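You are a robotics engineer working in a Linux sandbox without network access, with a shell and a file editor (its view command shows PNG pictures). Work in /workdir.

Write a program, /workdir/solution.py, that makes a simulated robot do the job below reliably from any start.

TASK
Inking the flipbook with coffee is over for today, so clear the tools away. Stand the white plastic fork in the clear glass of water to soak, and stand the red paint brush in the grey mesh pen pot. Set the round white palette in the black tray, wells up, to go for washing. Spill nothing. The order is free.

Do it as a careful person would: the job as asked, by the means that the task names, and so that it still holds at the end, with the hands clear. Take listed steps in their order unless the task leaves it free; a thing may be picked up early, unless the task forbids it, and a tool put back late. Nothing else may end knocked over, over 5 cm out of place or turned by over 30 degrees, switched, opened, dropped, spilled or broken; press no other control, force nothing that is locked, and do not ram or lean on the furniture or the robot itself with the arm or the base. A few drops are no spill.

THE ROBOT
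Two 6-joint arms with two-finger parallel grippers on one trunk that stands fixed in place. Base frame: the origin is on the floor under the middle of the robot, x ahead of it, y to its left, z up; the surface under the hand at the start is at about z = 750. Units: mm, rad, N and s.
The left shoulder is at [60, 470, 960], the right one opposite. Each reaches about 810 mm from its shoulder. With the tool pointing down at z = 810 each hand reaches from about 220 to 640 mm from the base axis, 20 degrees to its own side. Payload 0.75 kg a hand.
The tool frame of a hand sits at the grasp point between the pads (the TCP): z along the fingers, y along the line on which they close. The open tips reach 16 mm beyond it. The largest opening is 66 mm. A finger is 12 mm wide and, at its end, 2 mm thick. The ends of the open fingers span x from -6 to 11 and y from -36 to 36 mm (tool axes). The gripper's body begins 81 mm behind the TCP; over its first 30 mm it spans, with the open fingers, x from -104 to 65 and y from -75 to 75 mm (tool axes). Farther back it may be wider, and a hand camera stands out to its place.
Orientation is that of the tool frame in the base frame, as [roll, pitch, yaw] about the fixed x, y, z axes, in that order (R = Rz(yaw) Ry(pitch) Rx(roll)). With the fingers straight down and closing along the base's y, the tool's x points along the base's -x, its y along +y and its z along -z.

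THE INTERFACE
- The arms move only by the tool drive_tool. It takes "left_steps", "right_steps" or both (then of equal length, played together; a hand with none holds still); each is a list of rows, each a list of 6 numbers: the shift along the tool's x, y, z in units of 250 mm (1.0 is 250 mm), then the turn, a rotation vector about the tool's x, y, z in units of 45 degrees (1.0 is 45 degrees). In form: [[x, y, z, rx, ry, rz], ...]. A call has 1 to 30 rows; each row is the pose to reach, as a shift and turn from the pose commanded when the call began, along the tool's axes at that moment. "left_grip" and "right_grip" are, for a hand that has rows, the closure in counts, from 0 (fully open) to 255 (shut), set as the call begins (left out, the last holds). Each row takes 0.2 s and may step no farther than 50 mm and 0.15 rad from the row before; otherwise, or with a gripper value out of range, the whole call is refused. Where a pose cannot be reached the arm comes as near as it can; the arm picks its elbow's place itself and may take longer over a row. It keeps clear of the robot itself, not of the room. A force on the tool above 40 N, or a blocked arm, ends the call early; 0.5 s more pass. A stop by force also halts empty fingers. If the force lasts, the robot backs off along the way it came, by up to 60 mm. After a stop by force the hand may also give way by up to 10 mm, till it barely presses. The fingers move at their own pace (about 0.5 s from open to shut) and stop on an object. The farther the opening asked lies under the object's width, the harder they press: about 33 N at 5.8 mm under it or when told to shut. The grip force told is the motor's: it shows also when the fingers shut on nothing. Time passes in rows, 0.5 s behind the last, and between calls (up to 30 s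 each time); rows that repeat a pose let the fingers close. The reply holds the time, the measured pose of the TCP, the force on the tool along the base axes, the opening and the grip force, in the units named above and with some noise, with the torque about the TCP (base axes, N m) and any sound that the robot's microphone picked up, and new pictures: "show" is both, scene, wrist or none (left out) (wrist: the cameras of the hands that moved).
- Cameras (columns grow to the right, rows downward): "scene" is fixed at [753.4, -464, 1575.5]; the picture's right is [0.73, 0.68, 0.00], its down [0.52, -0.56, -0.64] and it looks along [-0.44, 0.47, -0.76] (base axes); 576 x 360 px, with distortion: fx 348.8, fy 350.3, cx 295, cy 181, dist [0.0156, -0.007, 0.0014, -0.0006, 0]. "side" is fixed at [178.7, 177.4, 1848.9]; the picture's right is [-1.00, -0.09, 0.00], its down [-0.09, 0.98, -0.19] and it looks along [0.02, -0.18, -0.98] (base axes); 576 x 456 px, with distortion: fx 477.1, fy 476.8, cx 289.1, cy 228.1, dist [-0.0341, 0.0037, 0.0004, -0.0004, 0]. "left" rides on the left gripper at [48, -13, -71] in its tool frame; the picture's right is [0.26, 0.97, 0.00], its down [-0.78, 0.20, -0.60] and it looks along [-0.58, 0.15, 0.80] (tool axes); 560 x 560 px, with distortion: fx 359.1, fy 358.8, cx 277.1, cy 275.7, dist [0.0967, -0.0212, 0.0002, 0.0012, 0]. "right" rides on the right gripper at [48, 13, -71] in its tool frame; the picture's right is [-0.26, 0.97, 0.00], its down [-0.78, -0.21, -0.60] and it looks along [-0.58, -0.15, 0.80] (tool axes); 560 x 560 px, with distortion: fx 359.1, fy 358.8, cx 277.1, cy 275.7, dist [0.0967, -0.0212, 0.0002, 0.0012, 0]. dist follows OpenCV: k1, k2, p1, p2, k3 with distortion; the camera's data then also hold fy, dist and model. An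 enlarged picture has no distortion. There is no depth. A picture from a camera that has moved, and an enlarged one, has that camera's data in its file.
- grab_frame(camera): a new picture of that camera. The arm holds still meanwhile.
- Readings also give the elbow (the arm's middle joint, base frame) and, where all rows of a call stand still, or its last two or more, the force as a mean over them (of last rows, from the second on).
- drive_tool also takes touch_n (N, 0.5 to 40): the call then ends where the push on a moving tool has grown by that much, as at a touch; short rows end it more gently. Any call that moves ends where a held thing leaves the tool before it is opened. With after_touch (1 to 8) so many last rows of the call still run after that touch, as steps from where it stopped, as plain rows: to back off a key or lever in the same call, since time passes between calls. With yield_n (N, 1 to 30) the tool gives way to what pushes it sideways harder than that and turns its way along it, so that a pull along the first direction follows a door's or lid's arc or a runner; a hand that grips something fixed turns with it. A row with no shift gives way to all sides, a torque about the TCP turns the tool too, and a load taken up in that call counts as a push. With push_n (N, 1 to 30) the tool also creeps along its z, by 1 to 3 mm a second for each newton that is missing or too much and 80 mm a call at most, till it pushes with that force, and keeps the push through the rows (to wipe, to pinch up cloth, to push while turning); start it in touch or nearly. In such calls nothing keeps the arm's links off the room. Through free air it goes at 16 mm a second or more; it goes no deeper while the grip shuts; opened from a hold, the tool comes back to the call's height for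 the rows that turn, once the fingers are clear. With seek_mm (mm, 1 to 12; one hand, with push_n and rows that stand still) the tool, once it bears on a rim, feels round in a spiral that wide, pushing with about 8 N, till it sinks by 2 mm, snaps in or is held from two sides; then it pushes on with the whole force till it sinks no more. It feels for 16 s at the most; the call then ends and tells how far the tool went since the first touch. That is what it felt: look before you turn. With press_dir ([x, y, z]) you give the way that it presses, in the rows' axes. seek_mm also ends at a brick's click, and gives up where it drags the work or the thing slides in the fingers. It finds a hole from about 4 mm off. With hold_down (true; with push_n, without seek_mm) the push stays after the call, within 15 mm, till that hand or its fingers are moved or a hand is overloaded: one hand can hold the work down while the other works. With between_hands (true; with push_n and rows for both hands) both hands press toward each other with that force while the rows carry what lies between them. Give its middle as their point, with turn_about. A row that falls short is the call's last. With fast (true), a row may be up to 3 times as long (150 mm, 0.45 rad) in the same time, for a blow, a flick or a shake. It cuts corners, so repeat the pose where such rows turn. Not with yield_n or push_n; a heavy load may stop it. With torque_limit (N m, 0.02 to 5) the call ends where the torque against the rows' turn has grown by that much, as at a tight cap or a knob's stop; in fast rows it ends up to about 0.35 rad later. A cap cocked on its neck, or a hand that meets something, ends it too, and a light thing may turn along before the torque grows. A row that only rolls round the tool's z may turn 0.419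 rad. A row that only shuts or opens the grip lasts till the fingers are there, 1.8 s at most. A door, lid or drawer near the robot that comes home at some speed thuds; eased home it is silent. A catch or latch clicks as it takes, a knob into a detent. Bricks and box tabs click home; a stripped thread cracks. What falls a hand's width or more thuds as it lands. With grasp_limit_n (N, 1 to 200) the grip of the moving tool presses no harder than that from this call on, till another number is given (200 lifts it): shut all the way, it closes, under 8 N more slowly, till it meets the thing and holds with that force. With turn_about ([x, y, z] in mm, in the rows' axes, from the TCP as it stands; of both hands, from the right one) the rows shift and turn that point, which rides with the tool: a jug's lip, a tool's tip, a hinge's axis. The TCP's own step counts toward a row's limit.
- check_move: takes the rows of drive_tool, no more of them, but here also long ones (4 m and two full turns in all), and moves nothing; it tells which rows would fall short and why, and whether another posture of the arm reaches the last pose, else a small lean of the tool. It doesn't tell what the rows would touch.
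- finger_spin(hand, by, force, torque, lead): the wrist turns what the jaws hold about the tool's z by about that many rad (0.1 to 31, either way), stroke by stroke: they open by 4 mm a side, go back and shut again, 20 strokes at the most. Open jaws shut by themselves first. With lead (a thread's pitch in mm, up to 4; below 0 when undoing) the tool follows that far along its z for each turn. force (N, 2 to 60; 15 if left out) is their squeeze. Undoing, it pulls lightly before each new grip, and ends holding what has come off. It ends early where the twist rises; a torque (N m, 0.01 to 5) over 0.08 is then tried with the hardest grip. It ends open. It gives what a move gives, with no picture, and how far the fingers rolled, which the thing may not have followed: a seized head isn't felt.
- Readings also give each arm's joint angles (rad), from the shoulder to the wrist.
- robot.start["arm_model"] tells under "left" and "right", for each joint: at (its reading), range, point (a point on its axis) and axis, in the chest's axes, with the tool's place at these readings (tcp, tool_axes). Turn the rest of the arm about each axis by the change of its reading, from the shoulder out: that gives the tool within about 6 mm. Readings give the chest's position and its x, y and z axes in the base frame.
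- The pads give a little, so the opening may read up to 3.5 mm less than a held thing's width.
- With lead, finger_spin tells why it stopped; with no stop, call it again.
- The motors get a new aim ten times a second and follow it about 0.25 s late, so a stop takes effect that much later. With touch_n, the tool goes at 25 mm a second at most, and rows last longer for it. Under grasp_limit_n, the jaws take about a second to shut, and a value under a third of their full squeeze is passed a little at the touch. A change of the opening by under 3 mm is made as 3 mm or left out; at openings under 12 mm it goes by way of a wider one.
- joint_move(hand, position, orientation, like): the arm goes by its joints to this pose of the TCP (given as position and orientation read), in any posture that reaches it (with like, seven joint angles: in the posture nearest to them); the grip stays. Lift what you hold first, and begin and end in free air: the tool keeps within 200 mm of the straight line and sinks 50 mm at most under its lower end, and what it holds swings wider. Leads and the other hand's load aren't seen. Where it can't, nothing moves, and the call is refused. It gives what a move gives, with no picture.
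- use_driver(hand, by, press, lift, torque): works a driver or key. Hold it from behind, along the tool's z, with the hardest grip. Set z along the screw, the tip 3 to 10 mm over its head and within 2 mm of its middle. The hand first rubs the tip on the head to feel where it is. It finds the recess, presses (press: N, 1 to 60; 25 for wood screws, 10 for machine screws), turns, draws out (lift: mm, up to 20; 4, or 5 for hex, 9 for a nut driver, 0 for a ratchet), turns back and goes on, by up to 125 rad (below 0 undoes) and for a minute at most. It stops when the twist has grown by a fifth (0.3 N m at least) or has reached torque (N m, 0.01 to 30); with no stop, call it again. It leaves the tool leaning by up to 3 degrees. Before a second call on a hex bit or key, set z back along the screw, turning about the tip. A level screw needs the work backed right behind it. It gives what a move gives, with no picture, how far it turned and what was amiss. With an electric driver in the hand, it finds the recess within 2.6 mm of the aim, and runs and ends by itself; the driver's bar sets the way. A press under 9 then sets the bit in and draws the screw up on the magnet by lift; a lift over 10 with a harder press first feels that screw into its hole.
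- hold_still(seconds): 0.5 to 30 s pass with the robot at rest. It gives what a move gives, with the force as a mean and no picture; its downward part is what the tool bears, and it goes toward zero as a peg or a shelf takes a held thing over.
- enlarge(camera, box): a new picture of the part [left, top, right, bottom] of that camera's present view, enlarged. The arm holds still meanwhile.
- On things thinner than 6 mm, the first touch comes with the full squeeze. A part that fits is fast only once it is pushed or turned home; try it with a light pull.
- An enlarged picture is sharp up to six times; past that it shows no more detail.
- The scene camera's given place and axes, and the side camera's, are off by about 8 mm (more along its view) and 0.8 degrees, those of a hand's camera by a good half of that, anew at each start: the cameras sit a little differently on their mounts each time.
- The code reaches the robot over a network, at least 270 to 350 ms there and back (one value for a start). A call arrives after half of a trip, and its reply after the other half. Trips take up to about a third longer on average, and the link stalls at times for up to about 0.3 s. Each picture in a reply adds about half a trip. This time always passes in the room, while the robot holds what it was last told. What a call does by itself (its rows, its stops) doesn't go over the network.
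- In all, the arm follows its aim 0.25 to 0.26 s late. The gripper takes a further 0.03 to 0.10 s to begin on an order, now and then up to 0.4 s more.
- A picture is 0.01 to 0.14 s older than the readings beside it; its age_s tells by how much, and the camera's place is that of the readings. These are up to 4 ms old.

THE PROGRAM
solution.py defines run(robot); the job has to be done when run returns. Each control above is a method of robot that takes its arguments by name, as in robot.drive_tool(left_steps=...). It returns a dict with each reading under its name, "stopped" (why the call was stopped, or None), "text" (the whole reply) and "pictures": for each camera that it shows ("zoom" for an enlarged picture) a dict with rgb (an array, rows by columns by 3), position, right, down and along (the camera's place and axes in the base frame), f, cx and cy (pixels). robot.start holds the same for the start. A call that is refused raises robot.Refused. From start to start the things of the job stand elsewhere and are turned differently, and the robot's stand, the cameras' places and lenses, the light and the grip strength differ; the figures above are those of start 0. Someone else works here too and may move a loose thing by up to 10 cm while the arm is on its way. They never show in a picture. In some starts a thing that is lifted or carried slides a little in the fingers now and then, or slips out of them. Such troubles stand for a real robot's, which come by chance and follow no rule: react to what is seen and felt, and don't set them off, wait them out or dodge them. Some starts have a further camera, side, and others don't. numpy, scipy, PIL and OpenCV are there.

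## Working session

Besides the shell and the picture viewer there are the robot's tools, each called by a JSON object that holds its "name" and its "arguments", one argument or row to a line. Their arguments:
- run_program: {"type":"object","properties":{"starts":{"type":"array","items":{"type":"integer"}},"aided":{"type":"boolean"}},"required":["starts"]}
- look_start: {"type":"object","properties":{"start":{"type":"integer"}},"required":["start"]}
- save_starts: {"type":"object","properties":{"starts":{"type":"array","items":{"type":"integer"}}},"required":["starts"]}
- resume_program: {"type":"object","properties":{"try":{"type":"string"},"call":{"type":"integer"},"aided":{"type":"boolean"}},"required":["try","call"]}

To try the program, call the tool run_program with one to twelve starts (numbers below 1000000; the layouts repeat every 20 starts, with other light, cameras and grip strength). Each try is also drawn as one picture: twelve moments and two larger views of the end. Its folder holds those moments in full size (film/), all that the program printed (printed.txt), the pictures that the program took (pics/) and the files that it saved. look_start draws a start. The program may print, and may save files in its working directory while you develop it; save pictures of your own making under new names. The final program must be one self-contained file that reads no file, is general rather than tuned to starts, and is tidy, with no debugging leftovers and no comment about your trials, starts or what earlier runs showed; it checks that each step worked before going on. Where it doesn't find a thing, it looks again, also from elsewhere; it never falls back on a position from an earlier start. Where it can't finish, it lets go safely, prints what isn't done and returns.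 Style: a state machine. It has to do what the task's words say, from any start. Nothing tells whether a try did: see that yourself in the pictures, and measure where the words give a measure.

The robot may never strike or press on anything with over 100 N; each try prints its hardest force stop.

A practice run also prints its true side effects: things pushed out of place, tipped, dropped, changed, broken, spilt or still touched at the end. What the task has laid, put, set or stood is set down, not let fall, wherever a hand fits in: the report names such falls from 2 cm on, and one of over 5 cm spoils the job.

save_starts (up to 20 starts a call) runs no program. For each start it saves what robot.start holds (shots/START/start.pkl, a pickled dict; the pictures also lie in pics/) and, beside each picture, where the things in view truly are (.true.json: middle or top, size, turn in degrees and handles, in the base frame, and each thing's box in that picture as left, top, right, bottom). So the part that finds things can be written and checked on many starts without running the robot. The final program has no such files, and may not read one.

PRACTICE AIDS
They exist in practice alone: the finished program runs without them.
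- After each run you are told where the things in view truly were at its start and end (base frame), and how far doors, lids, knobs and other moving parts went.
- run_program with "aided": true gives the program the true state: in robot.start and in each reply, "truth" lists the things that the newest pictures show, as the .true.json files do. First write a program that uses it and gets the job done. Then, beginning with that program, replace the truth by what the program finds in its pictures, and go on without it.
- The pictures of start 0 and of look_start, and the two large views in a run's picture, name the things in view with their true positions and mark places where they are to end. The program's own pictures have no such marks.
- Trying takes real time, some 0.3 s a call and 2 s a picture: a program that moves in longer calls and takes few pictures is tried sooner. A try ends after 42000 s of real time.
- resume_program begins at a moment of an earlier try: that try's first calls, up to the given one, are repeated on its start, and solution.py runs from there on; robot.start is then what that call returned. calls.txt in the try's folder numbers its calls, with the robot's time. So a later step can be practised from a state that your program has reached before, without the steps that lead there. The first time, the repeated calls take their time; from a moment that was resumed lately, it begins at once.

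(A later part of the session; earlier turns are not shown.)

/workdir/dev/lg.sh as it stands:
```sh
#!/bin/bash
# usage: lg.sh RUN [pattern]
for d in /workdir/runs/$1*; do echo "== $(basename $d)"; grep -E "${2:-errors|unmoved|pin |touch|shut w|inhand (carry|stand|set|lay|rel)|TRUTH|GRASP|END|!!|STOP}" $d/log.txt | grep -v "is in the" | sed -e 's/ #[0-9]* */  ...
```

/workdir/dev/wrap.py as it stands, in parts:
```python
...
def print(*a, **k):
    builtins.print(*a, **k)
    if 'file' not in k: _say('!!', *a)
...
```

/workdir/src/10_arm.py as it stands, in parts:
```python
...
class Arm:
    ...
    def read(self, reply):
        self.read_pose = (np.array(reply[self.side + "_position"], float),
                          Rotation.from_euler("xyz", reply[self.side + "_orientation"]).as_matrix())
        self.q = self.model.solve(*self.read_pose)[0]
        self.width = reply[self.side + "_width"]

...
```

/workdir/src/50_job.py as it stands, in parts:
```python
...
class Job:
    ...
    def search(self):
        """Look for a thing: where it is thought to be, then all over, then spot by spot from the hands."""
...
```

{"name": "run_program", "arguments": {
  "starts": [42,43,47,48,51,52,54,56,57,59],
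  "aided": true
}}

```text
start 42: the program ran to its end; ended at 623 s after 215 calls; force stops 0; side effects: none; picture: runs/021_start42/film.png
truly, at the start (base frame, mm): stained plastic fork middle [492.0, 63.0, 756.0], turned 91.0 degrees; rinsing glass middle [327.0, 90.0, 796.0], turned 170.0 degrees; paint palette middle [640.0, 95.0, 757.0], turned -90.0 degrees; card tray top [420.0, 310.0, 754.0], turned -90.0 degrees; paint brush middle [450.0, -31.0, 753.0], turned 89.0 degrees; pen pot middle [325.0, -212.0, 799.0], turned -149.0 degrees; card tray middle [420.0, 310.0, 782.0], turned -90.0 degrees; finished card middle [656.0, 287.0, 750.0], its own corners [[607.0, 363.0, 750.0], [608.0, 211.0, 750.0], [705.0, 211.0, 750.0], [703.0, 364.0, 750.0]], 100% lying open
truly, at the end (base frame, mm): stained plastic fork middle [324.0, 71.0, 821.0], turned -90.0 degrees; rinsing glass middle [327.0, 90.0, 796.0], turned 170.0 degrees; paint palette middle [472.0, 310.0, 761.0], turned -100.0 degrees; card tray top [420.0, 310.0, 754.0], turned -90.0 degrees; paint brush middle [334.0, -230.0, 830.0], turned 127.0 degrees; pen pot middle [325.0, -212.0, 799.0], turned -149.0 degrees; card tray middle [420.0, 310.0, 783.0], turned -90.0 degrees; pencil middle [400.0, 662.0, 754.0], turned -90.0 degrees
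truly, parts that move: desk fan vanes turns from 0 (shut) to 180 (open) degrees: 0 at the start, 0 to 0 on the way, 0 at the end; dial turns from 0 (shut) to 355 (open) degrees: 0 at the start, 0 to 0 on the way, 0 at the end; key lamp switch turns from -8 (shut) to 8 (open) degrees: 8 at the start, 8 to 8 on the way, 8 at the end; light pad power key slides from 0 (shut) to 2 (open) mm: -0 at the start, -0 to -0 on the way, -0 at the end
In 'approach': the brush is not under the hand.
The fork is in the glass.
The brush is in the pot.
The palette is in the tray.

start 43: the program ran to its end; ended at 549 s after 207 calls; force stops 0; side effects: none; picture: runs/021_start43/film.png
truly, at the start (base frame, mm): stained plastic fork middle [428.0, -76.0, 756.0], turned -96.0 degrees; rinsing glass middle [420.0, 62.0, 796.0], turned 14.0 degrees; paint palette middle [590.0, 46.0, 757.0], turned -90.0 degrees; card tray top [370.0, 260.0, 754.0], turned -90.0 degrees; paint brush middle [445.0, -263.0, 754.0], turned -114.0 degrees; pen pot middle [290.0, -240.0, 799.0], turned -93.0 degrees; card tray middle [370.0, 260.0, 782.0], turned -90.0 degrees; small coffee jug middle [560.0, -210.0, 790.0], turned -65.0 degrees; paper napkin middle [470.0, -350.0, 750.0], its own corners [[393.0, -300.0, 750.0], [420.0, -427.0, 750.0], [547.0, -400.0, 751.0], [520.0, -273.0, 751.0]], 100% lying open; finished card middle [606.0, 237.0, 750.0], its own corners [[557.0, 313.0, 750.0], [558.0, 161.0, 750.0], [655.0, 162.0, 750.0], [653.0, 314.0, 750.0]], 100% lying open
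truly, at the end (base frame, mm): stained plastic fork middle [437.0, 68.0, 820.0], turned 20.0 degrees; rinsing glass middle [420.0, 62.0, 796.0], turned 14.0 degrees; paint palette middle [419.0, 259.0, 761.0], turned -31.0 degrees; card tray top [370.0, 260.0, 754.0], turned -90.0 degrees; paint brush middle [281.0, -223.0, 830.0], turned -54.0 degrees; pen pot middle [290.0, -240.0, 799.0], turned -93.0 degrees; pencil middle [350.0, 612.0, 754.0], turned -90.0 degrees; card tray middle [370.0, 260.0, 783.0], turned -90.0 degrees; paper napkin middle [470.0, -350.0, 750.0], its own corners [[393.0, -300.0, 750.0], [420.0, -427.0, 750.0], [547.0, -400.0, 751.0], [520.0, -273.0, 751.0]], 100% lying open; half-inked card middle [520.0, 500.0, 759.0], its own corners [[472.0, 576.0, 759.0], [472.0, 424.0, 759.0], [568.0, 424.0, 759.0], [568.0, 576.0, 759.0]], 100% lying open; light pad middle [525.0, 520.0, 754.0], turned -90.0 degrees; wrapped pack of cards middle [560.0, -490.0, 762.0], turned -10.0 degrees; eraser middle [470.0, 690.0, 755.0], turned -20.0 degrees
truly, parts that move: light pad power key slides from 0 (shut) to 2 (open) mm: -0 at the start, -0 to -0 on the way, -0 at the end; desk fan vanes turns from 0 (shut) to 180 (open) degrees: 0 at the start, 0 to 0 on the way, 0 at the end; desk fan speed dial turns from 0 (shut) to 120 (open) degrees: 0 at the start, 0 to 0 on the way, 0 at the end; key lamp switch turns from -8 (shut) to 8 (open) degrees: 8 at the start, 8 to 8 on the way, 8 at the end; dial turns from 0 (shut) to 355 (open) degrees: 0 at the start, 0 to 0 on the way, 0 at the end
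The fork is in the glass.
The brush is in the pot.
The palette is in the tray.

start 47: the program ran to its end; ended at 610 s after 242 calls; force stops 0; side effects: none; picture: runs/021_start47/film.png
truly, at the start (base frame, mm): stained plastic fork middle [395.0, -7.0, 756.0], turned -95.0 degrees; rinsing glass middle [293.0, -52.0, 796.0], turned -131.0 degrees; paint palette middle [566.0, -34.0, 757.0], turned -164.0 degrees; card tray top [370.0, 260.0, 754.0], turned -90.0 degrees; paint brush middle [422.0, -270.0, 754.0], turned -83.0 degrees; pen pot middle [264.0, -168.0, 799.0], turned 80.0 degrees; card tray middle [370.0, 260.0, 782.0], turned -90.0 degrees; small coffee jug middle [560.0, -210.0, 790.0], turned -65.0 degrees; paper napkin middle [470.0, -350.0, 750.0], its own corners [[393.0, -300.0, 750.0], [420.0, -427.0, 750.0], [547.0, -400.0, 751.0], [520.0, -273.0, 751.0]], 100% lying open
truly, at the end (base frame, mm): stained plastic fork middle [281.0, -40.0, 820.0], turned 134.0 degrees; rinsing glass middle [293.0, -52.0, 796.0], turned -131.0 degrees; paint palette middle [418.0, 244.0, 761.0], turned 173.0 degrees; card tray top [370.0, 260.0, 754.0], turned -90.0 degrees; paint brush middle [244.0, -166.0, 830.0], turned -14.0 degrees; pen pot middle [264.0, -168.0, 799.0], turned 80.0 degrees; pencil middle [350.0, 612.0, 754.0], turned -90.0 degrees; card tray middle [370.0, 260.0, 783.0], turned -90.0 degrees; paper napkin middle [470.0, -350.0, 750.0], its own corners [[393.0, -300.0, 750.0], [420.0, -427.0, 750.0], [547.0, -400.0, 751.0], [520.0, -273.0, 751.0]], 100% lying open; half-inked card middle [520.0, 500.0, 759.0], its own corners [[472.0, 576.0, 759.0], [472.0, 424.0, 759.0], [568.0, 424.0, 759.0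], [568.0, 576.0, 759.0]], 100% lying open; light pad middle [525.0, 520.0, 754.0], turned -90.0 degrees; wrapped pack of cards middle [560.0, -490.0, 762.0], turned -10.0 degrees; eraser middle [470.0, 690.0, 755.0], turned -20.0 degrees
truly, parts that move: light pad power key slides from 0 (shut) to 2 (open) mm: -0 at the start, -0 to -0 on the way, -0 at the end; desk fan vanes turns from 0 (shut) to 180 (open) degrees: 0 at the start, 0 to 0 on the way, 0 at the end; desk fan speed dial turns from 0 (shut) to 120 (open) degrees: 0 at the start, 0 to 0 on the way, 0 at the end; key lamp switch turns from -8 (shut) to 8 (open) degrees: 8 at the start, 8 to 8 on the way, 8 at the end; dial turns from 0 (shut) to 355 (open) degrees: 0 at the start, 0 to 0 on the way, 0 at the end
The fork is in the glass.
The brush is in the pot.
The palette is in the tray.

start 48: the program ran to its end; ended at 564 s after 206 calls; force stops 0; side effects: none; picture: runs/021_start48/film.png
truly, at the start (base frame, mm): stained plastic fork middle [446.0, 8.0, 756.0], turned 101.0 degrees; rinsing glass middle [295.0, 30.0, 796.0], turned -130.0 degrees; paint palette middle [579.0, 25.0, 757.0], turned 99.0 degrees; card tray top [370.0, 260.0, 754.0], turned -90.0 degrees; paint brush middle [393.0, -239.0, 753.0], turned 172.0 degrees; pen pot middle [371.0, -146.0, 799.0], turned 107.0 degrees; card tray middle [370.0, 260.0, 782.0], turned -90.0 degrees; small coffee jug middle [560.0, -210.0, 790.0], turned -65.0 degrees; paper napkin middle [470.0, -350.0, 750.0], its own corners [[393.0, -300.0, 750.0], [420.0, -427.0, 750.0], [547.0, -400.0, 751.0], [520.0, -273.0, 751.0]], 100% lying open; finished card middle [606.0, 237.0, 750.0], its own corners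 [[557.0, 313.0, 750.0], [558.0, 161.0, 750.0], [655.0, 162.0, 750.0], [653.0, 314.0, 750.0]], 100% lying open
truly, at the end (base frame, mm): stained plastic fork middle [280.0, 19.0, 820.0], turned -149.0 degrees; rinsing glass middle [295.0, 30.0, 796.0], turned -130.0 degrees; paint palette middle [420.0, 248.0, 761.0], turned 79.0 degrees; card tray top [370.0, 260.0, 754.0], turned -90.0 degrees; paint brush middle [385.0, -160.0, 830.0], turned 142.0 degrees; pen pot middle [371.0, -146.0, 799.0], turned 107.0 degrees; pencil middle [350.0, 612.0, 754.0], turned -90.0 degrees; card tray middle [370.0, 260.0, 783.0], turned -90.0 degrees; paper napkin middle [470.0, -350.0, 750.0], its own corners [[393.0, -300.0, 750.0], [420.0, -427.0, 750.0], [547.0, -400.0, 751.0], [520.0, -273.0, 751.0]], 100% lying open; half-inked card middle [520.0, 500.0, 759.0], its own corners [[472.0, 576.0, 759.0], [472.0, 424.0, 759.0], [568.0, 424.0, 759.0], [568.0, 576.0, 759.0]], 100% lying open; light pad middle [525.0, 520.0, 754.0], turned -90.0 degrees; wrapped pack of cards middle [560.0, -490.0, 762.0], turned -10.0 degrees; eraser middle [470.0, 690.0, 755.0], turned -20.0 degrees
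truly, parts that move: light pad power key slides from 0 (shut) to 2 (open) mm: -0 at the start, -0 to -0 on the way, -0 at the end; desk fan vanes turns from 0 (shut) to 180 (open) degrees: 0 at the start, 0 to 0 on the way, 0 at the end; key lamp switch turns from -8 (shut) to 8 (open) degrees: 8 at the start, 8 to 8 on the way, 8 at the end; dial turns from 0 (shut) to 355 (open) degrees: 0 at the start, 0 to 0 on the way, 0 at the end
The fork is in the glass.
The brush is in the pot.
The palette is in the tray.

start 51: the program ran to its end; ended at 585 s after 212 calls; force stops 0; side effects: none; picture: runs/021_start51/film.png
truly, at the start (base frame, mm): stained plastic fork middle [391.0, 34.0, 756.0], turned 89.0 degrees; rinsing glass middle [258.0, -65.0, 796.0], turned -6.0 degrees; paint palette middle [590.0, 46.0, 757.0], turned -90.0 degrees; card tray top [370.0, 260.0, 754.0], turned -90.0 degrees; paint brush middle [566.0, -76.0, 753.0], turned 8.0 degrees; pen pot middle [320.0, -187.0, 799.0], turned 121.0 degrees; card tray middle [370.0, 260.0, 782.0], turned -90.0 degrees; small coffee jug middle [560.0, -210.0, 790.0], turned -65.0 degrees; paper napkin middle [470.0, -350.0, 750.0], its own corners [[393.0, -300.0, 750.0], [420.0, -427.0, 750.0], [547.0, -400.0, 751.0], [520.0, -273.0, 751.0]], 100% lying open; finished card middle [606.0, 237.0, 750.0], its own corners [[557.0, 313.0, 750.0], [558.0, 161.0, 750.0], [655.0, 162.0, 750.0], [653.0, 314.0, 750.0]], 100% lying open
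truly, at the end (base frame, mm): stained plastic fork middle [248.0, -80.0, 821.0], turned -130.0 degrees; rinsing glass middle [258.0, -65.0, 796.0], turned -6.0 degrees; paint palette middle [421.0, 242.0, 761.0], turned -122.0 degrees; card tray top [370.0, 260.0, 754.0], turned -90.0 degrees; paint brush middle [329.0, -205.0, 830.0], turned 126.0 degrees; pen pot middle [320.0, -187.0, 799.0], turned 121.0 degrees; pencil middle [350.0, 612.0, 754.0], turned -90.0 degrees; card tray middle [370.0, 260.0, 783.0], turned -90.0 degrees; paper napkin middle [470.0, -350.0, 750.0], its own corners [[393.0, -300.0, 750.0], [420.0, -427.0, 750.0], [547.0, -400.0, 751.0], [520.0, -273.0, 751.0]], 100% lying open; half-inked card middle [520.0, 500.0, 759.0], its own corners [[472.0, 576.0, 759.0], [472.0, 424.0, 759.0], [568.0, 424.0, 759.0], [568.0, 576.0, 759.0]], 100% lying open; light pad middle [525.0, 520.0, 754.0], turned -90.0 degrees; wrapped pack of cards middle [560.0, -490.0, 762.0], turned -10.0 degrees; eraser middle [470.0, 690.0, 755.0], turned -20.0 degrees
truly, parts that move: light pad power key slides from 0 (shut) to 2 (open) mm: -0 at the start, -0 to -0 on the way, -0 at the end; desk fan vanes turns from 0 (shut) to 180 (open) degrees: 0 at the start, 0 to 0 on the way, 0 at the end; desk fan speed dial turns from 0 (shut) to 120 (open) degrees: 0 at the start, 0 to 0 on the way, 0 at the end; dial turns from 0 (shut) to 355 (open) degrees: 0 at the start, 0 to 0 on the way, 0 at the end
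The fork is in the glass.
The brush is in the pot.
The palette is in the tray.

start 52: the program ran to its end; ended at 622 s after 222 calls; force stops 0; side effects: none; picture: runs/021_start52/film.png
truly, at the start (base frame, mm): stained plastic fork middle [445.0, -70.0, 756.0], turned -94.0 degrees; rinsing glass middle [294.0, -48.0, 796.0], turned -39.0 degrees; paint palette middle [605.0, -53.0, 757.0], turned 20.0 degrees; card tray top [420.0, 210.0, 754.0], turned -90.0 degrees; paint brush middle [440.0, -297.0, 753.0], turned -72.0 degrees; pen pot middle [232.0, -213.0, 799.0], turned -60.0 degrees; card tray middle [420.0, 210.0, 782.0], turned -90.0 degrees; finished card middle [656.0, 187.0, 750.0], its own corners [[607.0, 263.0, 750.0], [608.0, 111.0, 750.0], [705.0, 112.0, 750.0], [703.0, 264.0, 750.0]], 100% lying open
truly, at the end (base frame, mm): stained plastic fork middle [311.0, -52.0, 820.0], turned -8.0 degrees; rinsing glass middle [294.0, -48.0, 796.0], turned -39.0 degrees; paint palette middle [470.0, 193.0, 761.0], turned 17.0 degrees; card tray top [420.0, 210.0, 754.0], turned -90.0 degrees; paint brush middle [215.0, -203.0, 830.0], turned -31.0 degrees; pen pot middle [232.0, -213.0, 799.0], turned -60.0 degrees; pencil middle [400.0, 562.0, 754.0], turned -90.0 degrees; paper napkin middle [520.0, -400.0, 750.0], its own corners [[443.0, -350.0, 750.0], [470.0, -477.0, 750.0], [597.0, -450.0, 751.0], [570.0, -323.0, 751.0]], 100% lying open; card tray middle [420.0, 210.0, 783.0], turned -90.0 degrees; half-inked card middle [570.0, 450.0, 759.0], its own corners [[522.0, 526.0, 759.0], [522.0, 374.0, 759.0], [618.0, 374.0, 759.0], [618.0, 526.0, 759.0]], 100% lying open
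truly, parts that move: desk fan vanes turns from 0 (shut) to 180 (open) degrees: 0 at the start, 0 to 0 on the way, 0 at the end; dial turns from 0 (shut) to 355 (open) degrees: 0 at the start, 0 to 0 on the way, 0 at the end; desk fan speed dial turns from 0 (shut) to 120 (open) degrees: 0 at the start, 0 to 0 on the way, 0 at the end; light pad power key slides from 0 (shut) to 2 (open) mm: -0 at the start, -0 to -0 on the way, -0 at the end
In 'approach': the palette is not under the hand.
The fork is in the glass.
The brush is in the pot.
The palette is in the tray.

start 54: the program ran to its end; ended at 785 s after 305 calls; force stops 0; side effects: none; picture: runs/021_start54/film.png
truly, at the start (base frame, mm): stained plastic fork middle [381.0, -45.0, 756.0], turned -85.0 degrees; rinsing glass middle [270.0, -62.0, 796.0], turned 13.0 degrees; paint palette middle [573.0, -37.0, 757.0], turned -97.0 degrees; card tray top [370.0, 210.0, 754.0], turned -90.0 degrees; paint brush middle [479.0, -240.0, 753.0], turned -97.0 degrees; pen pot middle [298.0, -202.0, 799.0], turned -73.0 degrees; card tray middle [370.0, 210.0, 782.0], turned -90.0 degrees; small coffee jug middle [560.0, -260.0, 790.0], turned -65.0 degrees; paper napkin middle [470.0, -400.0, 750.0], its own corners [[393.0, -350.0, 750.0], [420.0, -477.0, 750.0], [547.0, -450.0, 751.0], [520.0, -323.0, 751.0]], 100% lying open; finished card middle [606.0, 187.0, 750.0], its own corners [[557.0, 263.0, 750.0], [558.0, 111.0, 750.0], [655.0, 112.0, 750.0], [653.0, 264.0, 750.0]], 100% lying open; desk fan vanes middle [753.0, -508.0, 1015.0], turned to 0.0 degrees (shut 0.0, open 180.0)
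truly, at the end (base frame, mm): stained plastic fork middle [255.0, -52.0, 820.0], turned 139.0 degrees; rinsing glass middle [270.0, -62.0, 796.0], turned 13.0 degrees; paint palette middle [417.0, 210.0, 761.0], turned -55.0 degrees; card tray top [370.0, 210.0, 754.0], turned -90.0 degrees; paint brush middle [306.0, -219.0, 831.0], turned 129.0 degrees; pen pot middle [298.0, -202.0, 799.0], turned -73.0 degrees; pencil middle [350.0, 562.0, 754.0], turned -90.0 degrees; paper napkin middle [470.0, -401.0, 750.0], its own corners [[396.0, -347.0, 750.0], [416.0, -475.0, 750.0], [545.0, -455.0, 751.0], [524.0, -326.0, 751.0]], 100% lying open; half-inked card middle [520.0, 450.0, 759.0], its own corners [[472.0, 526.0, 759.0], [472.0, 374.0, 759.0], [568.0, 374.0, 759.0], [568.0, 526.0, 759.0]], 100% lying open; light pad middle [525.0, 470.0, 754.0], turned -90.0 degrees; eraser middle [470.0, 640.0, 755.0], turned -20.0 degrees; card tray middle [370.0, 210.0, 783.0], turned -90.0 degrees; wrapped pack of cards middle [560.0, -540.0, 762.0], turned -10.0 degrees
truly, parts that move: desk fan vanes turns from 0 (shut) to 180 (open) degrees: 0 at the start, 0 to 0 on the way, 0 at the end; light pad power key slides from 0 (shut) to 2 (open) mm: -0 at the start, -0 to -0 on the way, -0 at the end; dial turns from 0 (shut) to 355 (open) degrees: 0 at the start, 0 to 0 on the way, 0 at the end; key lamp switch turns from -8 (shut) to 8 (open) degrees: 8 at the start, 8 to 8 on the way, 8 at the end; desk fan speed dial turns from 0 (shut) to 120 (open) degrees: 0 at the start, 0 to 0 on the way, 0 at the end
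In 'approach': the fork is not under the hand.
The fork is in the glass.
The brush is in the pot.
The palette is in the tray.

start 56: the program ran to its end; ended at 577 s after 212 calls; force stops 0; side effects: none; picture: runs/021_start56/film.png
truly, at the start (base frame, mm): stained plastic fork middle [447.0, 79.0, 756.0], turned -96.0 degrees; rinsing glass middle [234.0, 92.0, 796.0], turned 162.0 degrees; paint palette middle [606.0, 53.0, 757.0], turned -86.0 degrees; card tray top [420.0, 310.0, 754.0], turned -90.0 degrees; paint brush middle [438.0, -235.0, 753.0], turned -128.0 degrees; pen pot middle [349.0, -64.0, 799.0], turned -159.0 degrees; card tray middle [420.0, 310.0, 782.0], turned -90.0 degrees
truly, at the end (base frame, mm): stained plastic fork middle [217.0, 86.0, 820.0], turned -159.0 degrees; rinsing glass middle [234.0, 92.0, 796.0], turned 162.0 degrees; paint palette middle [467.0, 306.0, 761.0], turned -96.0 degrees; card tray top [420.0, 310.0, 754.0], turned -90.0 degrees; paint brush middle [341.0, -47.0, 830.0], turned -68.0 degrees; pen pot middle [349.0, -64.0, 799.0], turned -160.0 degrees; card tray middle [420.0, 310.0, 783.0], turned -90.0 degrees; pencil middle [400.0, 662.0, 754.0], turned -90.0 degrees
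truly, parts that move: desk fan vanes turns from 0 (shut) to 180 (open) degrees: 0 at the start, 0 to 0 on the way, 0 at the end; key lamp switch turns from -8 (shut) to 8 (open) degrees: 8 at the start, 8 to 8 on the way, 8 at the end; dial turns from 0 (shut) to 355 (open) degrees: 0 at the start, 0 to 0 on the way, 0 at the end; desk fan speed dial turns from 0 (shut) to 120 (open) degrees: 0 at the start, 0 to 0 on the way, 0 at the end; light pad power key slides from 0 (shut) to 2 (open) mm: -0 at the start, -0 to -0 on the way, -0 at the end
The fork is in the glass.
The brush is in the pot.
The palette is in the tray.

start 57: the program ran to its end; ended at 548 s after 201 calls; force stops 0; side effects: none; picture: runs/021_start57/film.png
truly, at the start (base frame, mm): stained plastic fork middle [463.0, -311.0, 756.0], turned -92.0 degrees; rinsing glass middle [278.0, -108.0, 796.0], turned -20.0 degrees; paint palette middle [617.0, -197.0, 757.0], turned -91.0 degrees; card tray top [420.0, 110.0, 754.0], turned -90.0 degrees; paint brush middle [516.0, -331.0, 753.0], turned -91.0 degrees; pen pot middle [242.0, -337.0, 799.0], turned -129.0 degrees; card tray middle [420.0, 110.0, 782.0], turned -90.0 degrees; finished card middle [656.0, 87.0, 750.0], its own corners [[607.0, 163.0, 750.0], [608.0, 11.0, 750.0], [705.0, 11.0, 750.0], [703.0, 164.0, 750.0]], 100% lying open; paper napkin middle [520.0, -500.0, 750.0], its own corners [[443.0, -450.0, 750.0], [470.0, -577.0, 750.0], [597.0, -550.0, 751.0], [570.0, -423.0, 751.0]], 100% lying open; small coffee jug middle [610.0, -360.0, 790.0], turned -65.0 degrees
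truly, at the end (base frame, mm): stained plastic fork middle [297.0, -111.0, 821.0], turned -19.0 degrees; rinsing glass middle [278.0, -108.0, 796.0], turned -20.0 degrees; paint palette middle [395.0, 94.0, 761.0], turned -53.0 degrees; card tray top [420.0, 110.0, 754.0], turned -90.0 degrees; paint brush middle [227.0, -325.0, 830.0], turned -40.0 degrees; pen pot middle [242.0, -337.0, 799.0], turned -129.0 degrees; pencil middle [400.0, 462.0, 754.0], turned -90.0 degrees; eraser middle [520.0, 540.0, 755.0], turned -20.0 degrees; paper napkin middle [520.0, -500.0, 750.0], its own corners [[443.0, -450.0, 750.0], [470.0, -577.0, 750.0], [597.0, -550.0, 751.0], [570.0, -423.0, 751.0]], 100% lying open
truly, parts that move: key lamp switch turns from -8 (shut) to 8 (open) degrees: 8 at the start, 8 to 8 on the way, 8 at the end; desk fan vanes turns from 0 (shut) to 180 (open) degrees: 0 at the start, 0 to 0 on the way, 0 at the end; dial turns from 0 (shut) to 355 (open) degrees: 0 at the start, 0 to 0 on the way, 0 at the end; desk fan speed dial turns from 0 (shut) to 120 (open) degrees: 0 at the start, 0 to 0 on the way, 0 at the end; light pad power key slides from 0 (shut) to 2 (open) mm: -0 at the start, -0 to -0 on the way, -0 at the end
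The fork is in the glass.
The brush is in the pot.
The palette is in the tray.

start 59: the program ran to its end; ended at 584 s after 210 calls; force stops 0; side effects: none; picture: runs/021_start59/film.png
truly, at the start (base frame, mm): stained plastic fork middle [468.0, -147.0, 756.0], turned -93.0 degrees; rinsing glass middle [345.0, 64.0, 796.0], turned 85.0 degrees; paint palette middle [590.0, 46.0, 757.0], turned -90.0 degrees; card tray top [370.0, 260.0, 754.0], turned -90.0 degrees; paint brush middle [400.0, -183.0, 753.0], turned -91.0 degrees; pen pot middle [265.0, -127.0, 799.0], turned -83.0 degrees; card tray middle [370.0, 260.0, 782.0], turned -90.0 degrees; finished card middle [606.0, 237.0, 750.0], its own corners [[557.0, 313.0, 750.0], [558.0, 161.0, 750.0], [655.0, 162.0, 750.0], [653.0, 314.0, 750.0]], 100% lying open; small coffee jug middle [560.0, -210.0, 790.0], turned -65.0 degrees
truly, at the end (base frame, mm): stained plastic fork middle [361.0, 73.0, 821.0], turned 18.0 degrees; rinsing glass middle [345.0, 64.0, 796.0], turned 85.0 degrees; paint palette middle [344.0, 262.0, 761.0], turned 67.0 degrees; card tray top [370.0, 260.0, 754.0], turned -90.0 degrees; paint brush middle [246.0, -122.0, 831.0], turned -29.0 degrees; pen pot middle [265.0, -127.0, 799.0], turned -83.0 degrees; pencil middle [350.0, 612.0, 754.0], turned -90.0 degrees; card tray middle [370.0, 260.0, 783.0], turned -90.0 degrees; paper napkin middle [470.0, -350.0, 750.0], its own corners [[393.0, -300.0, 750.0], [420.0, -427.0, 750.0], [547.0, -400.0, 751.0], [520.0, -273.0, 751.0]], 100% lying open; half-inked card middle [520.0, 500.0, 759.0], its own corners [[472.0, 576.0, 759.0], [472.0, 424.0, 759.0], [568.0, 424.0, 759.0], [568.0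, 576.0, 759.0]], 100% lying open; light pad middle [525.0, 520.0, 754.0], turned -90.0 degrees; wrapped pack of cards middle [560.0, -490.0, 762.0], turned -10.0 degrees; eraser middle [470.0, 690.0, 755.0], turned -20.0 degrees
truly, parts that move: light pad power key slides from 0 (shut) to 2 (open) mm: -0 at the start, -0 to -0 on the way, -0 at the end; desk fan vanes turns from 0 (shut) to 180 (open) degrees: 0 at the start, 0 to 0 on the way, 0 at the end; desk fan speed dial turns from 0 (shut) to 120 (open) degrees: 0 at the start, 0 to 0 on the way, 0 at the end; key lamp switch turns from -8 (shut) to 8 (open) degrees: 8 at the start, 8 to 8 on the way, 8 at the end; dial turns from 0 (shut) to 355 (open) degrees: 0 at the start, 0 to 0 on the way, 0 at the end
The fork is in the glass.
The brush is in the pot.
The palette is in the tray.
```

```bash
cd /workdir; dev/lg.sh 021 "errors|TRUTH|STOP|!! In|pin False|standing .* None" 150 | cut -c1-150; awk '$1>230 && $1<640' runs/021_start54/log.txt | grep -E "^ *[0-9.]+ #[0-9]+ [A-Z]|see|touch" | grep -v -E "CHECK|RECOVER|STAND|CARRY" | sed -e 's/  */ /g' -e 's/array//g' | cut -c1-120
```

```text
== 021_start42
 167.6 errors [[-0.3, -2.1, -0.8], [0.3, 1.4, 3.0]] max 1.4 misfit 0.6 [88, 120, 120, 114, 110, 99, 105, 102] [ 1.8 -2.2]
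 281.9 TRUTH brush [450.0, -31.0, 753.0] @280 -> [452.0, 47.0, 753.0] yaw 89.0 tilt 1
 281.9 pin False [0. 0.] bru(1,-81/0)
 281.9 !! In 'approach': the brush is not under the hand.
== 021_start43
 160.1 errors [[0.7, 0.5, -0.3], [-2.7, -0.1, -0.3]] max 1.5 misfit 0.7 [87, 95, 102, 83, 104, 120, 116, 120] [-0.3 -4.9]
== 021_start47
 155.6 errors [[1.6, 0.5, 3.9], [0.6, 0.3, 1.4]] max 0.8 misfit 0.4 [78, 118, 107, 118, 110, 120, 97, 104] [-2.1 -1.7]
== 021_start48
 151.4 errors [[1.5, 0.4, 2.7], [1.2, -1.9, -1.2]] max 1.4 misfit 1.0 [107, 116, 99, 92, 112, 114, 120, 120] [1.1 1. ]
== 021_start51
 164.0 errors [[0.1, 1.6, -4.1], [-0.9, 0.3, -1.2]] max 1.2 misfit 0.7 [91, 120, 120, 120, 100, 120, 120, 107] [-2.1 -1.1]
== 021_start52
 164.1 errors [[-0.2, 2.8, -0.5], [-1.3, -1.4, 1.9]] max 1.4 misfit 0.8 [90, 101, 98, 94, 90, 94, 112, 78] [-0.7 1.4]
 476.3 TRUTH palette [605.0, -53.0, 757.0] @474 -> [514.0, -45.0, 757.0] yaw 20.0 tilt 0
 476.3 pin False [0. 0.] pal(94,-5)
 476.3 !! In 'approach': the palette is not under the hand.
== 021_start54
 162.0 errors [[-0.6, 0.3, 1.8], [-1.1, 0.6, -1.0]] max 0.7 misfit 0.9 [92, 103, 118, 102, 99, 116, 95, 117] [ 0.2 -0.5]
 304.5 TRUTH fork [381.0, -45.0, 756.0] @302 -> [403.0, -90.0, 756.0] yaw -85.0 tilt 0
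 305.8 pin False [0. 0.] for(-21,45/0)
 305.8 !! In 'approach': the fork is not under the hand.
== 021_start56
 171.5 errors [[-0.9, -0.4, 0.5], [0.2, -1.0, 3.2]] max 1.1 misfit 0.5 [88, 104, 101, 118, 120, 110, 108, 103] [2.3 1.3]
== 021_start57
 173.4 errors [[-0.5, -0.5, 2.1], [2.0, 1.7, -1.0]] max 1.2 misfit 0.5 [98, 120, 113, 120, 110, 120, 120, 120] [-3.6 2.4]
== 021_start59
 159.2 errors [[2.7, 1.3, 0.4], [2.6, -0.3, 1.5]] max 1.7 misfit 0.6 [77, 101, 120, 109, 100, 101, 110, 113] [-4.9 0.2]
 237.4 #66 see sc+si unsure tra cpu 2.3
 250.9 #68 see le unsure tra cpu 2.3
 250.9 #68 SEARCH tray
 266.6 #71 see le tra(-2,1)* unsure cpu 1.9
 266.6 #71 APPROACH fork right cost 1.3 pitch 20 twist 0 relay False L122.0
 291.7 #76 see ri gla(-2,0)* for(0,0/0)* unsure cpu 2.5
 310.1 #85 SEARCH fork
 316.2 #88 see ri gla(-1,1)* for(0,6/0) unsure for cpu 3.4
 316.2 #88 SEARCH fork
 316.2 #88 SURVEY 
 330.6 #98 see sc+si unsure for cpu 4.2
 349.2 #101 see ri jug(-8,14)* for(-1,1/0)* unsure cpu 2.9
 349.2 #101 APPROACH fork right cost 1.9 pitch 4 twist 0 relay False L122.0
 361.9 #104 see ri gla(-2,1)* for(0,1/0)* unsure cpu 3.5
 376.7 #111 GRASP fork right cost 1.9 pitch 4 twist 0 relay False L122.0
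 384.7 #116 touch dz 0.9 xy [1.1 0.9] F [-0.9 -2.1 13.3]
 420.4 #137 touch dz None xy [-0. 0.3] F [3.7 2.4 5.6]
 432.1 #144 see ri gla(-1,-1)* unsure cpu 1.7
 432.1 #144 APPROACH palette right cost 4.0 pitch -28 twist 250 relay True L
 441.2 #146 see ri pal(0,0)* jug(-7,14)* bru(1,-3/0)* unsure cpu 1.7
 452.4 #153 GRASP palette right cost 4.0 pitch -28 twist 250 relay True L
 458.5 #157 touch dz 3.1 xy [2.5 0.7] F [4.5 3. 7.2]
 464.4 #162 LAY_ASIDE w 41.1
 470.8 #164 SET_DOWN w 41.1
 479.6 #170 touch dz 0.5 xy [2.2 4. ] F [-13. -11.2 10.7]
 484.9 #173 SEARCH palette
 489.3 #176 see ri jug(-9,16)* pal(1,0)* unsure cpu 1.7
 489.3 #176 APPROACH palette left cost 0.8 pitch -12 twist 80 relay False L
 513.6 #181 see le pal(-1,0)* unsure cpu 2.4
 524.5 #187 GRASP palette left cost 0.8 pitch -12 twist 80 relay False L
 530.6 #191 touch dz 2.8 xy [ 1.1 -1.1] F [-4.7 5.9 9.3]
 548.8 #206 SET_DOWN w 41.4
 562.5 #211 touch dz 0.7 xy [ 3.3 -1.9] F [ 0.3 0.1 14.5]
 572.1 #216 see le pal(-2,1)* unsure cpu 1.3
 572.1 #216 APPROACH brush right cost 4.2 pitch 36 twist 0 relay True L115.0
 591.5 #220 see ri pot(-2,-1)* bru(0,-1/1)* unsure cpu 2.2
 606.0 #226 GRASP brush right cost 4.2 pitch 36 twist 0 relay True L115.0
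 613.5 #231 touch dz -0.0 xy [2.6 1.2] F [-9.4 -1.2 8.9]
 619.7 #236 LAY_ASIDE w 4.8
 624.3 #238 SET_DOWN w 4.8
 631.7 #243 touch dz -0.3 xy [1.4 0.8] F [-1.2 -0.1 12.9]
 637.6 #247 SEARCH brush
```

View /workdir/runs/021_start54/film.png

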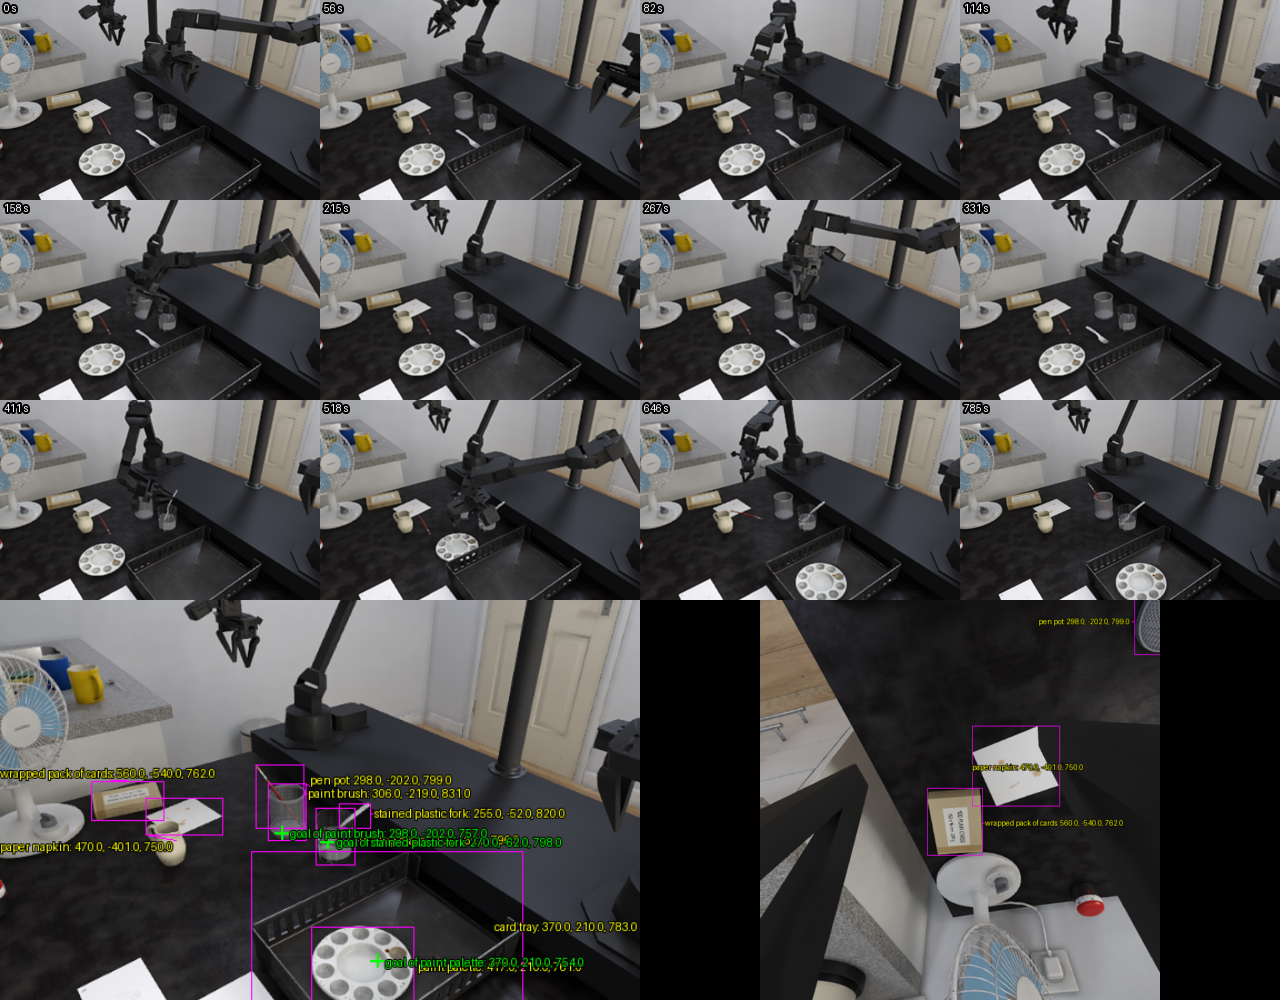

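```bash
cd /workdir; python - <<'EOF'
import glob,re
n={'palette':0,'fork':0,'brush':0}
for f in sorted(glob.glob('runs/0[12]*/log.txt')):
    if int(f[5:8])<13: continue
    shut=None;name=None;state=None;out=[]
    L=open(f).read().splitlines()
    for i,l in enumerate(L):
        m=re.match(r' *([\d.]+) #\d+ +(.*)',l)
        if not m: continue
        t,s=float(m[1]),m[2]
        if s.startswith('GRASP'): name=s.split()[1]
        if s.startswith('shut w') and float(s.split()[2])>1: shut=t;n[name]=n.get(name,0)+1
        if re.match('[A-Z_]{4,} ',s) and not s.startswith(('STOP','TRUTH')): state=s.split()[0]
        if s.startswith('STOP') and 'left the tool' in s:
            print(f[5:16],name,state,'+%.1fs'%(t-shut),re.search(r'row \d+',s)[0],re.search(r'\[[^\]]*\]',s)[0], [re.sub(' +',' ',x.split('TRUTH')[1])[:200].split('->')[1] for x in L[i:i+30] if 'TRUTH '+name in x][:1])
print(n)
EOF
```

```text
013_start2/ palette GRASP +2.8s row 8 [599.5, 58.6, 791.2] [' [650.0, 80.0, 757.0] yaw -110.0 tilt 0']
015_start4/ fork CARRY_STICK +4.8s row 1 [414.9, -242.1, 805.4] []
015_start7/ fork CARRY_STICK +6.3s row 8 [393.5, -65.3, 877.1] []
016_start5/ fork GRASP +3.5s row 8 [480.4, 170.2, 796.0] []
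017_start9/ fork GRASP +129.2s row 9 [395.9, 337.6, 969.3] []
017_start9/ brush GRASP +5.6s row 5 [462.6, -254.7, 845.1] []
017_start9/ fork GRASP +29.5s row 30 [489.0, 174.3, 931.3] []
019_start0/ palette CARRY_PALETTE +6.4s row 8 [534.9, 10.2, 918.9] []
019_start4/ fork CARRY_STICK +6.7s row 9 [429.1, -165.0, 919.5] []
019_start4/ palette GRASP +2.9s row 6 [543.4, -116.8, 792.1] []
019_start7/ palette CARRY_PALETTE +5.6s row 5 [491.9, -35.6, 851.2] []
020_start41 palette GRASP +3.1s row 7 [529.4, -43.0, 789.7] []
020_start41 fork STAND +22.3s row 13 [321.5, -115.6, 899.2] []
020_start53 palette SET_DOWN +22.5s row 1 [527.7, -41.3, 784.4] [' [471.0, -11.0, 758.0] yaw -20.0 tilt 0']
{'palette': 37, 'fork': 41, 'brush': 40}
```

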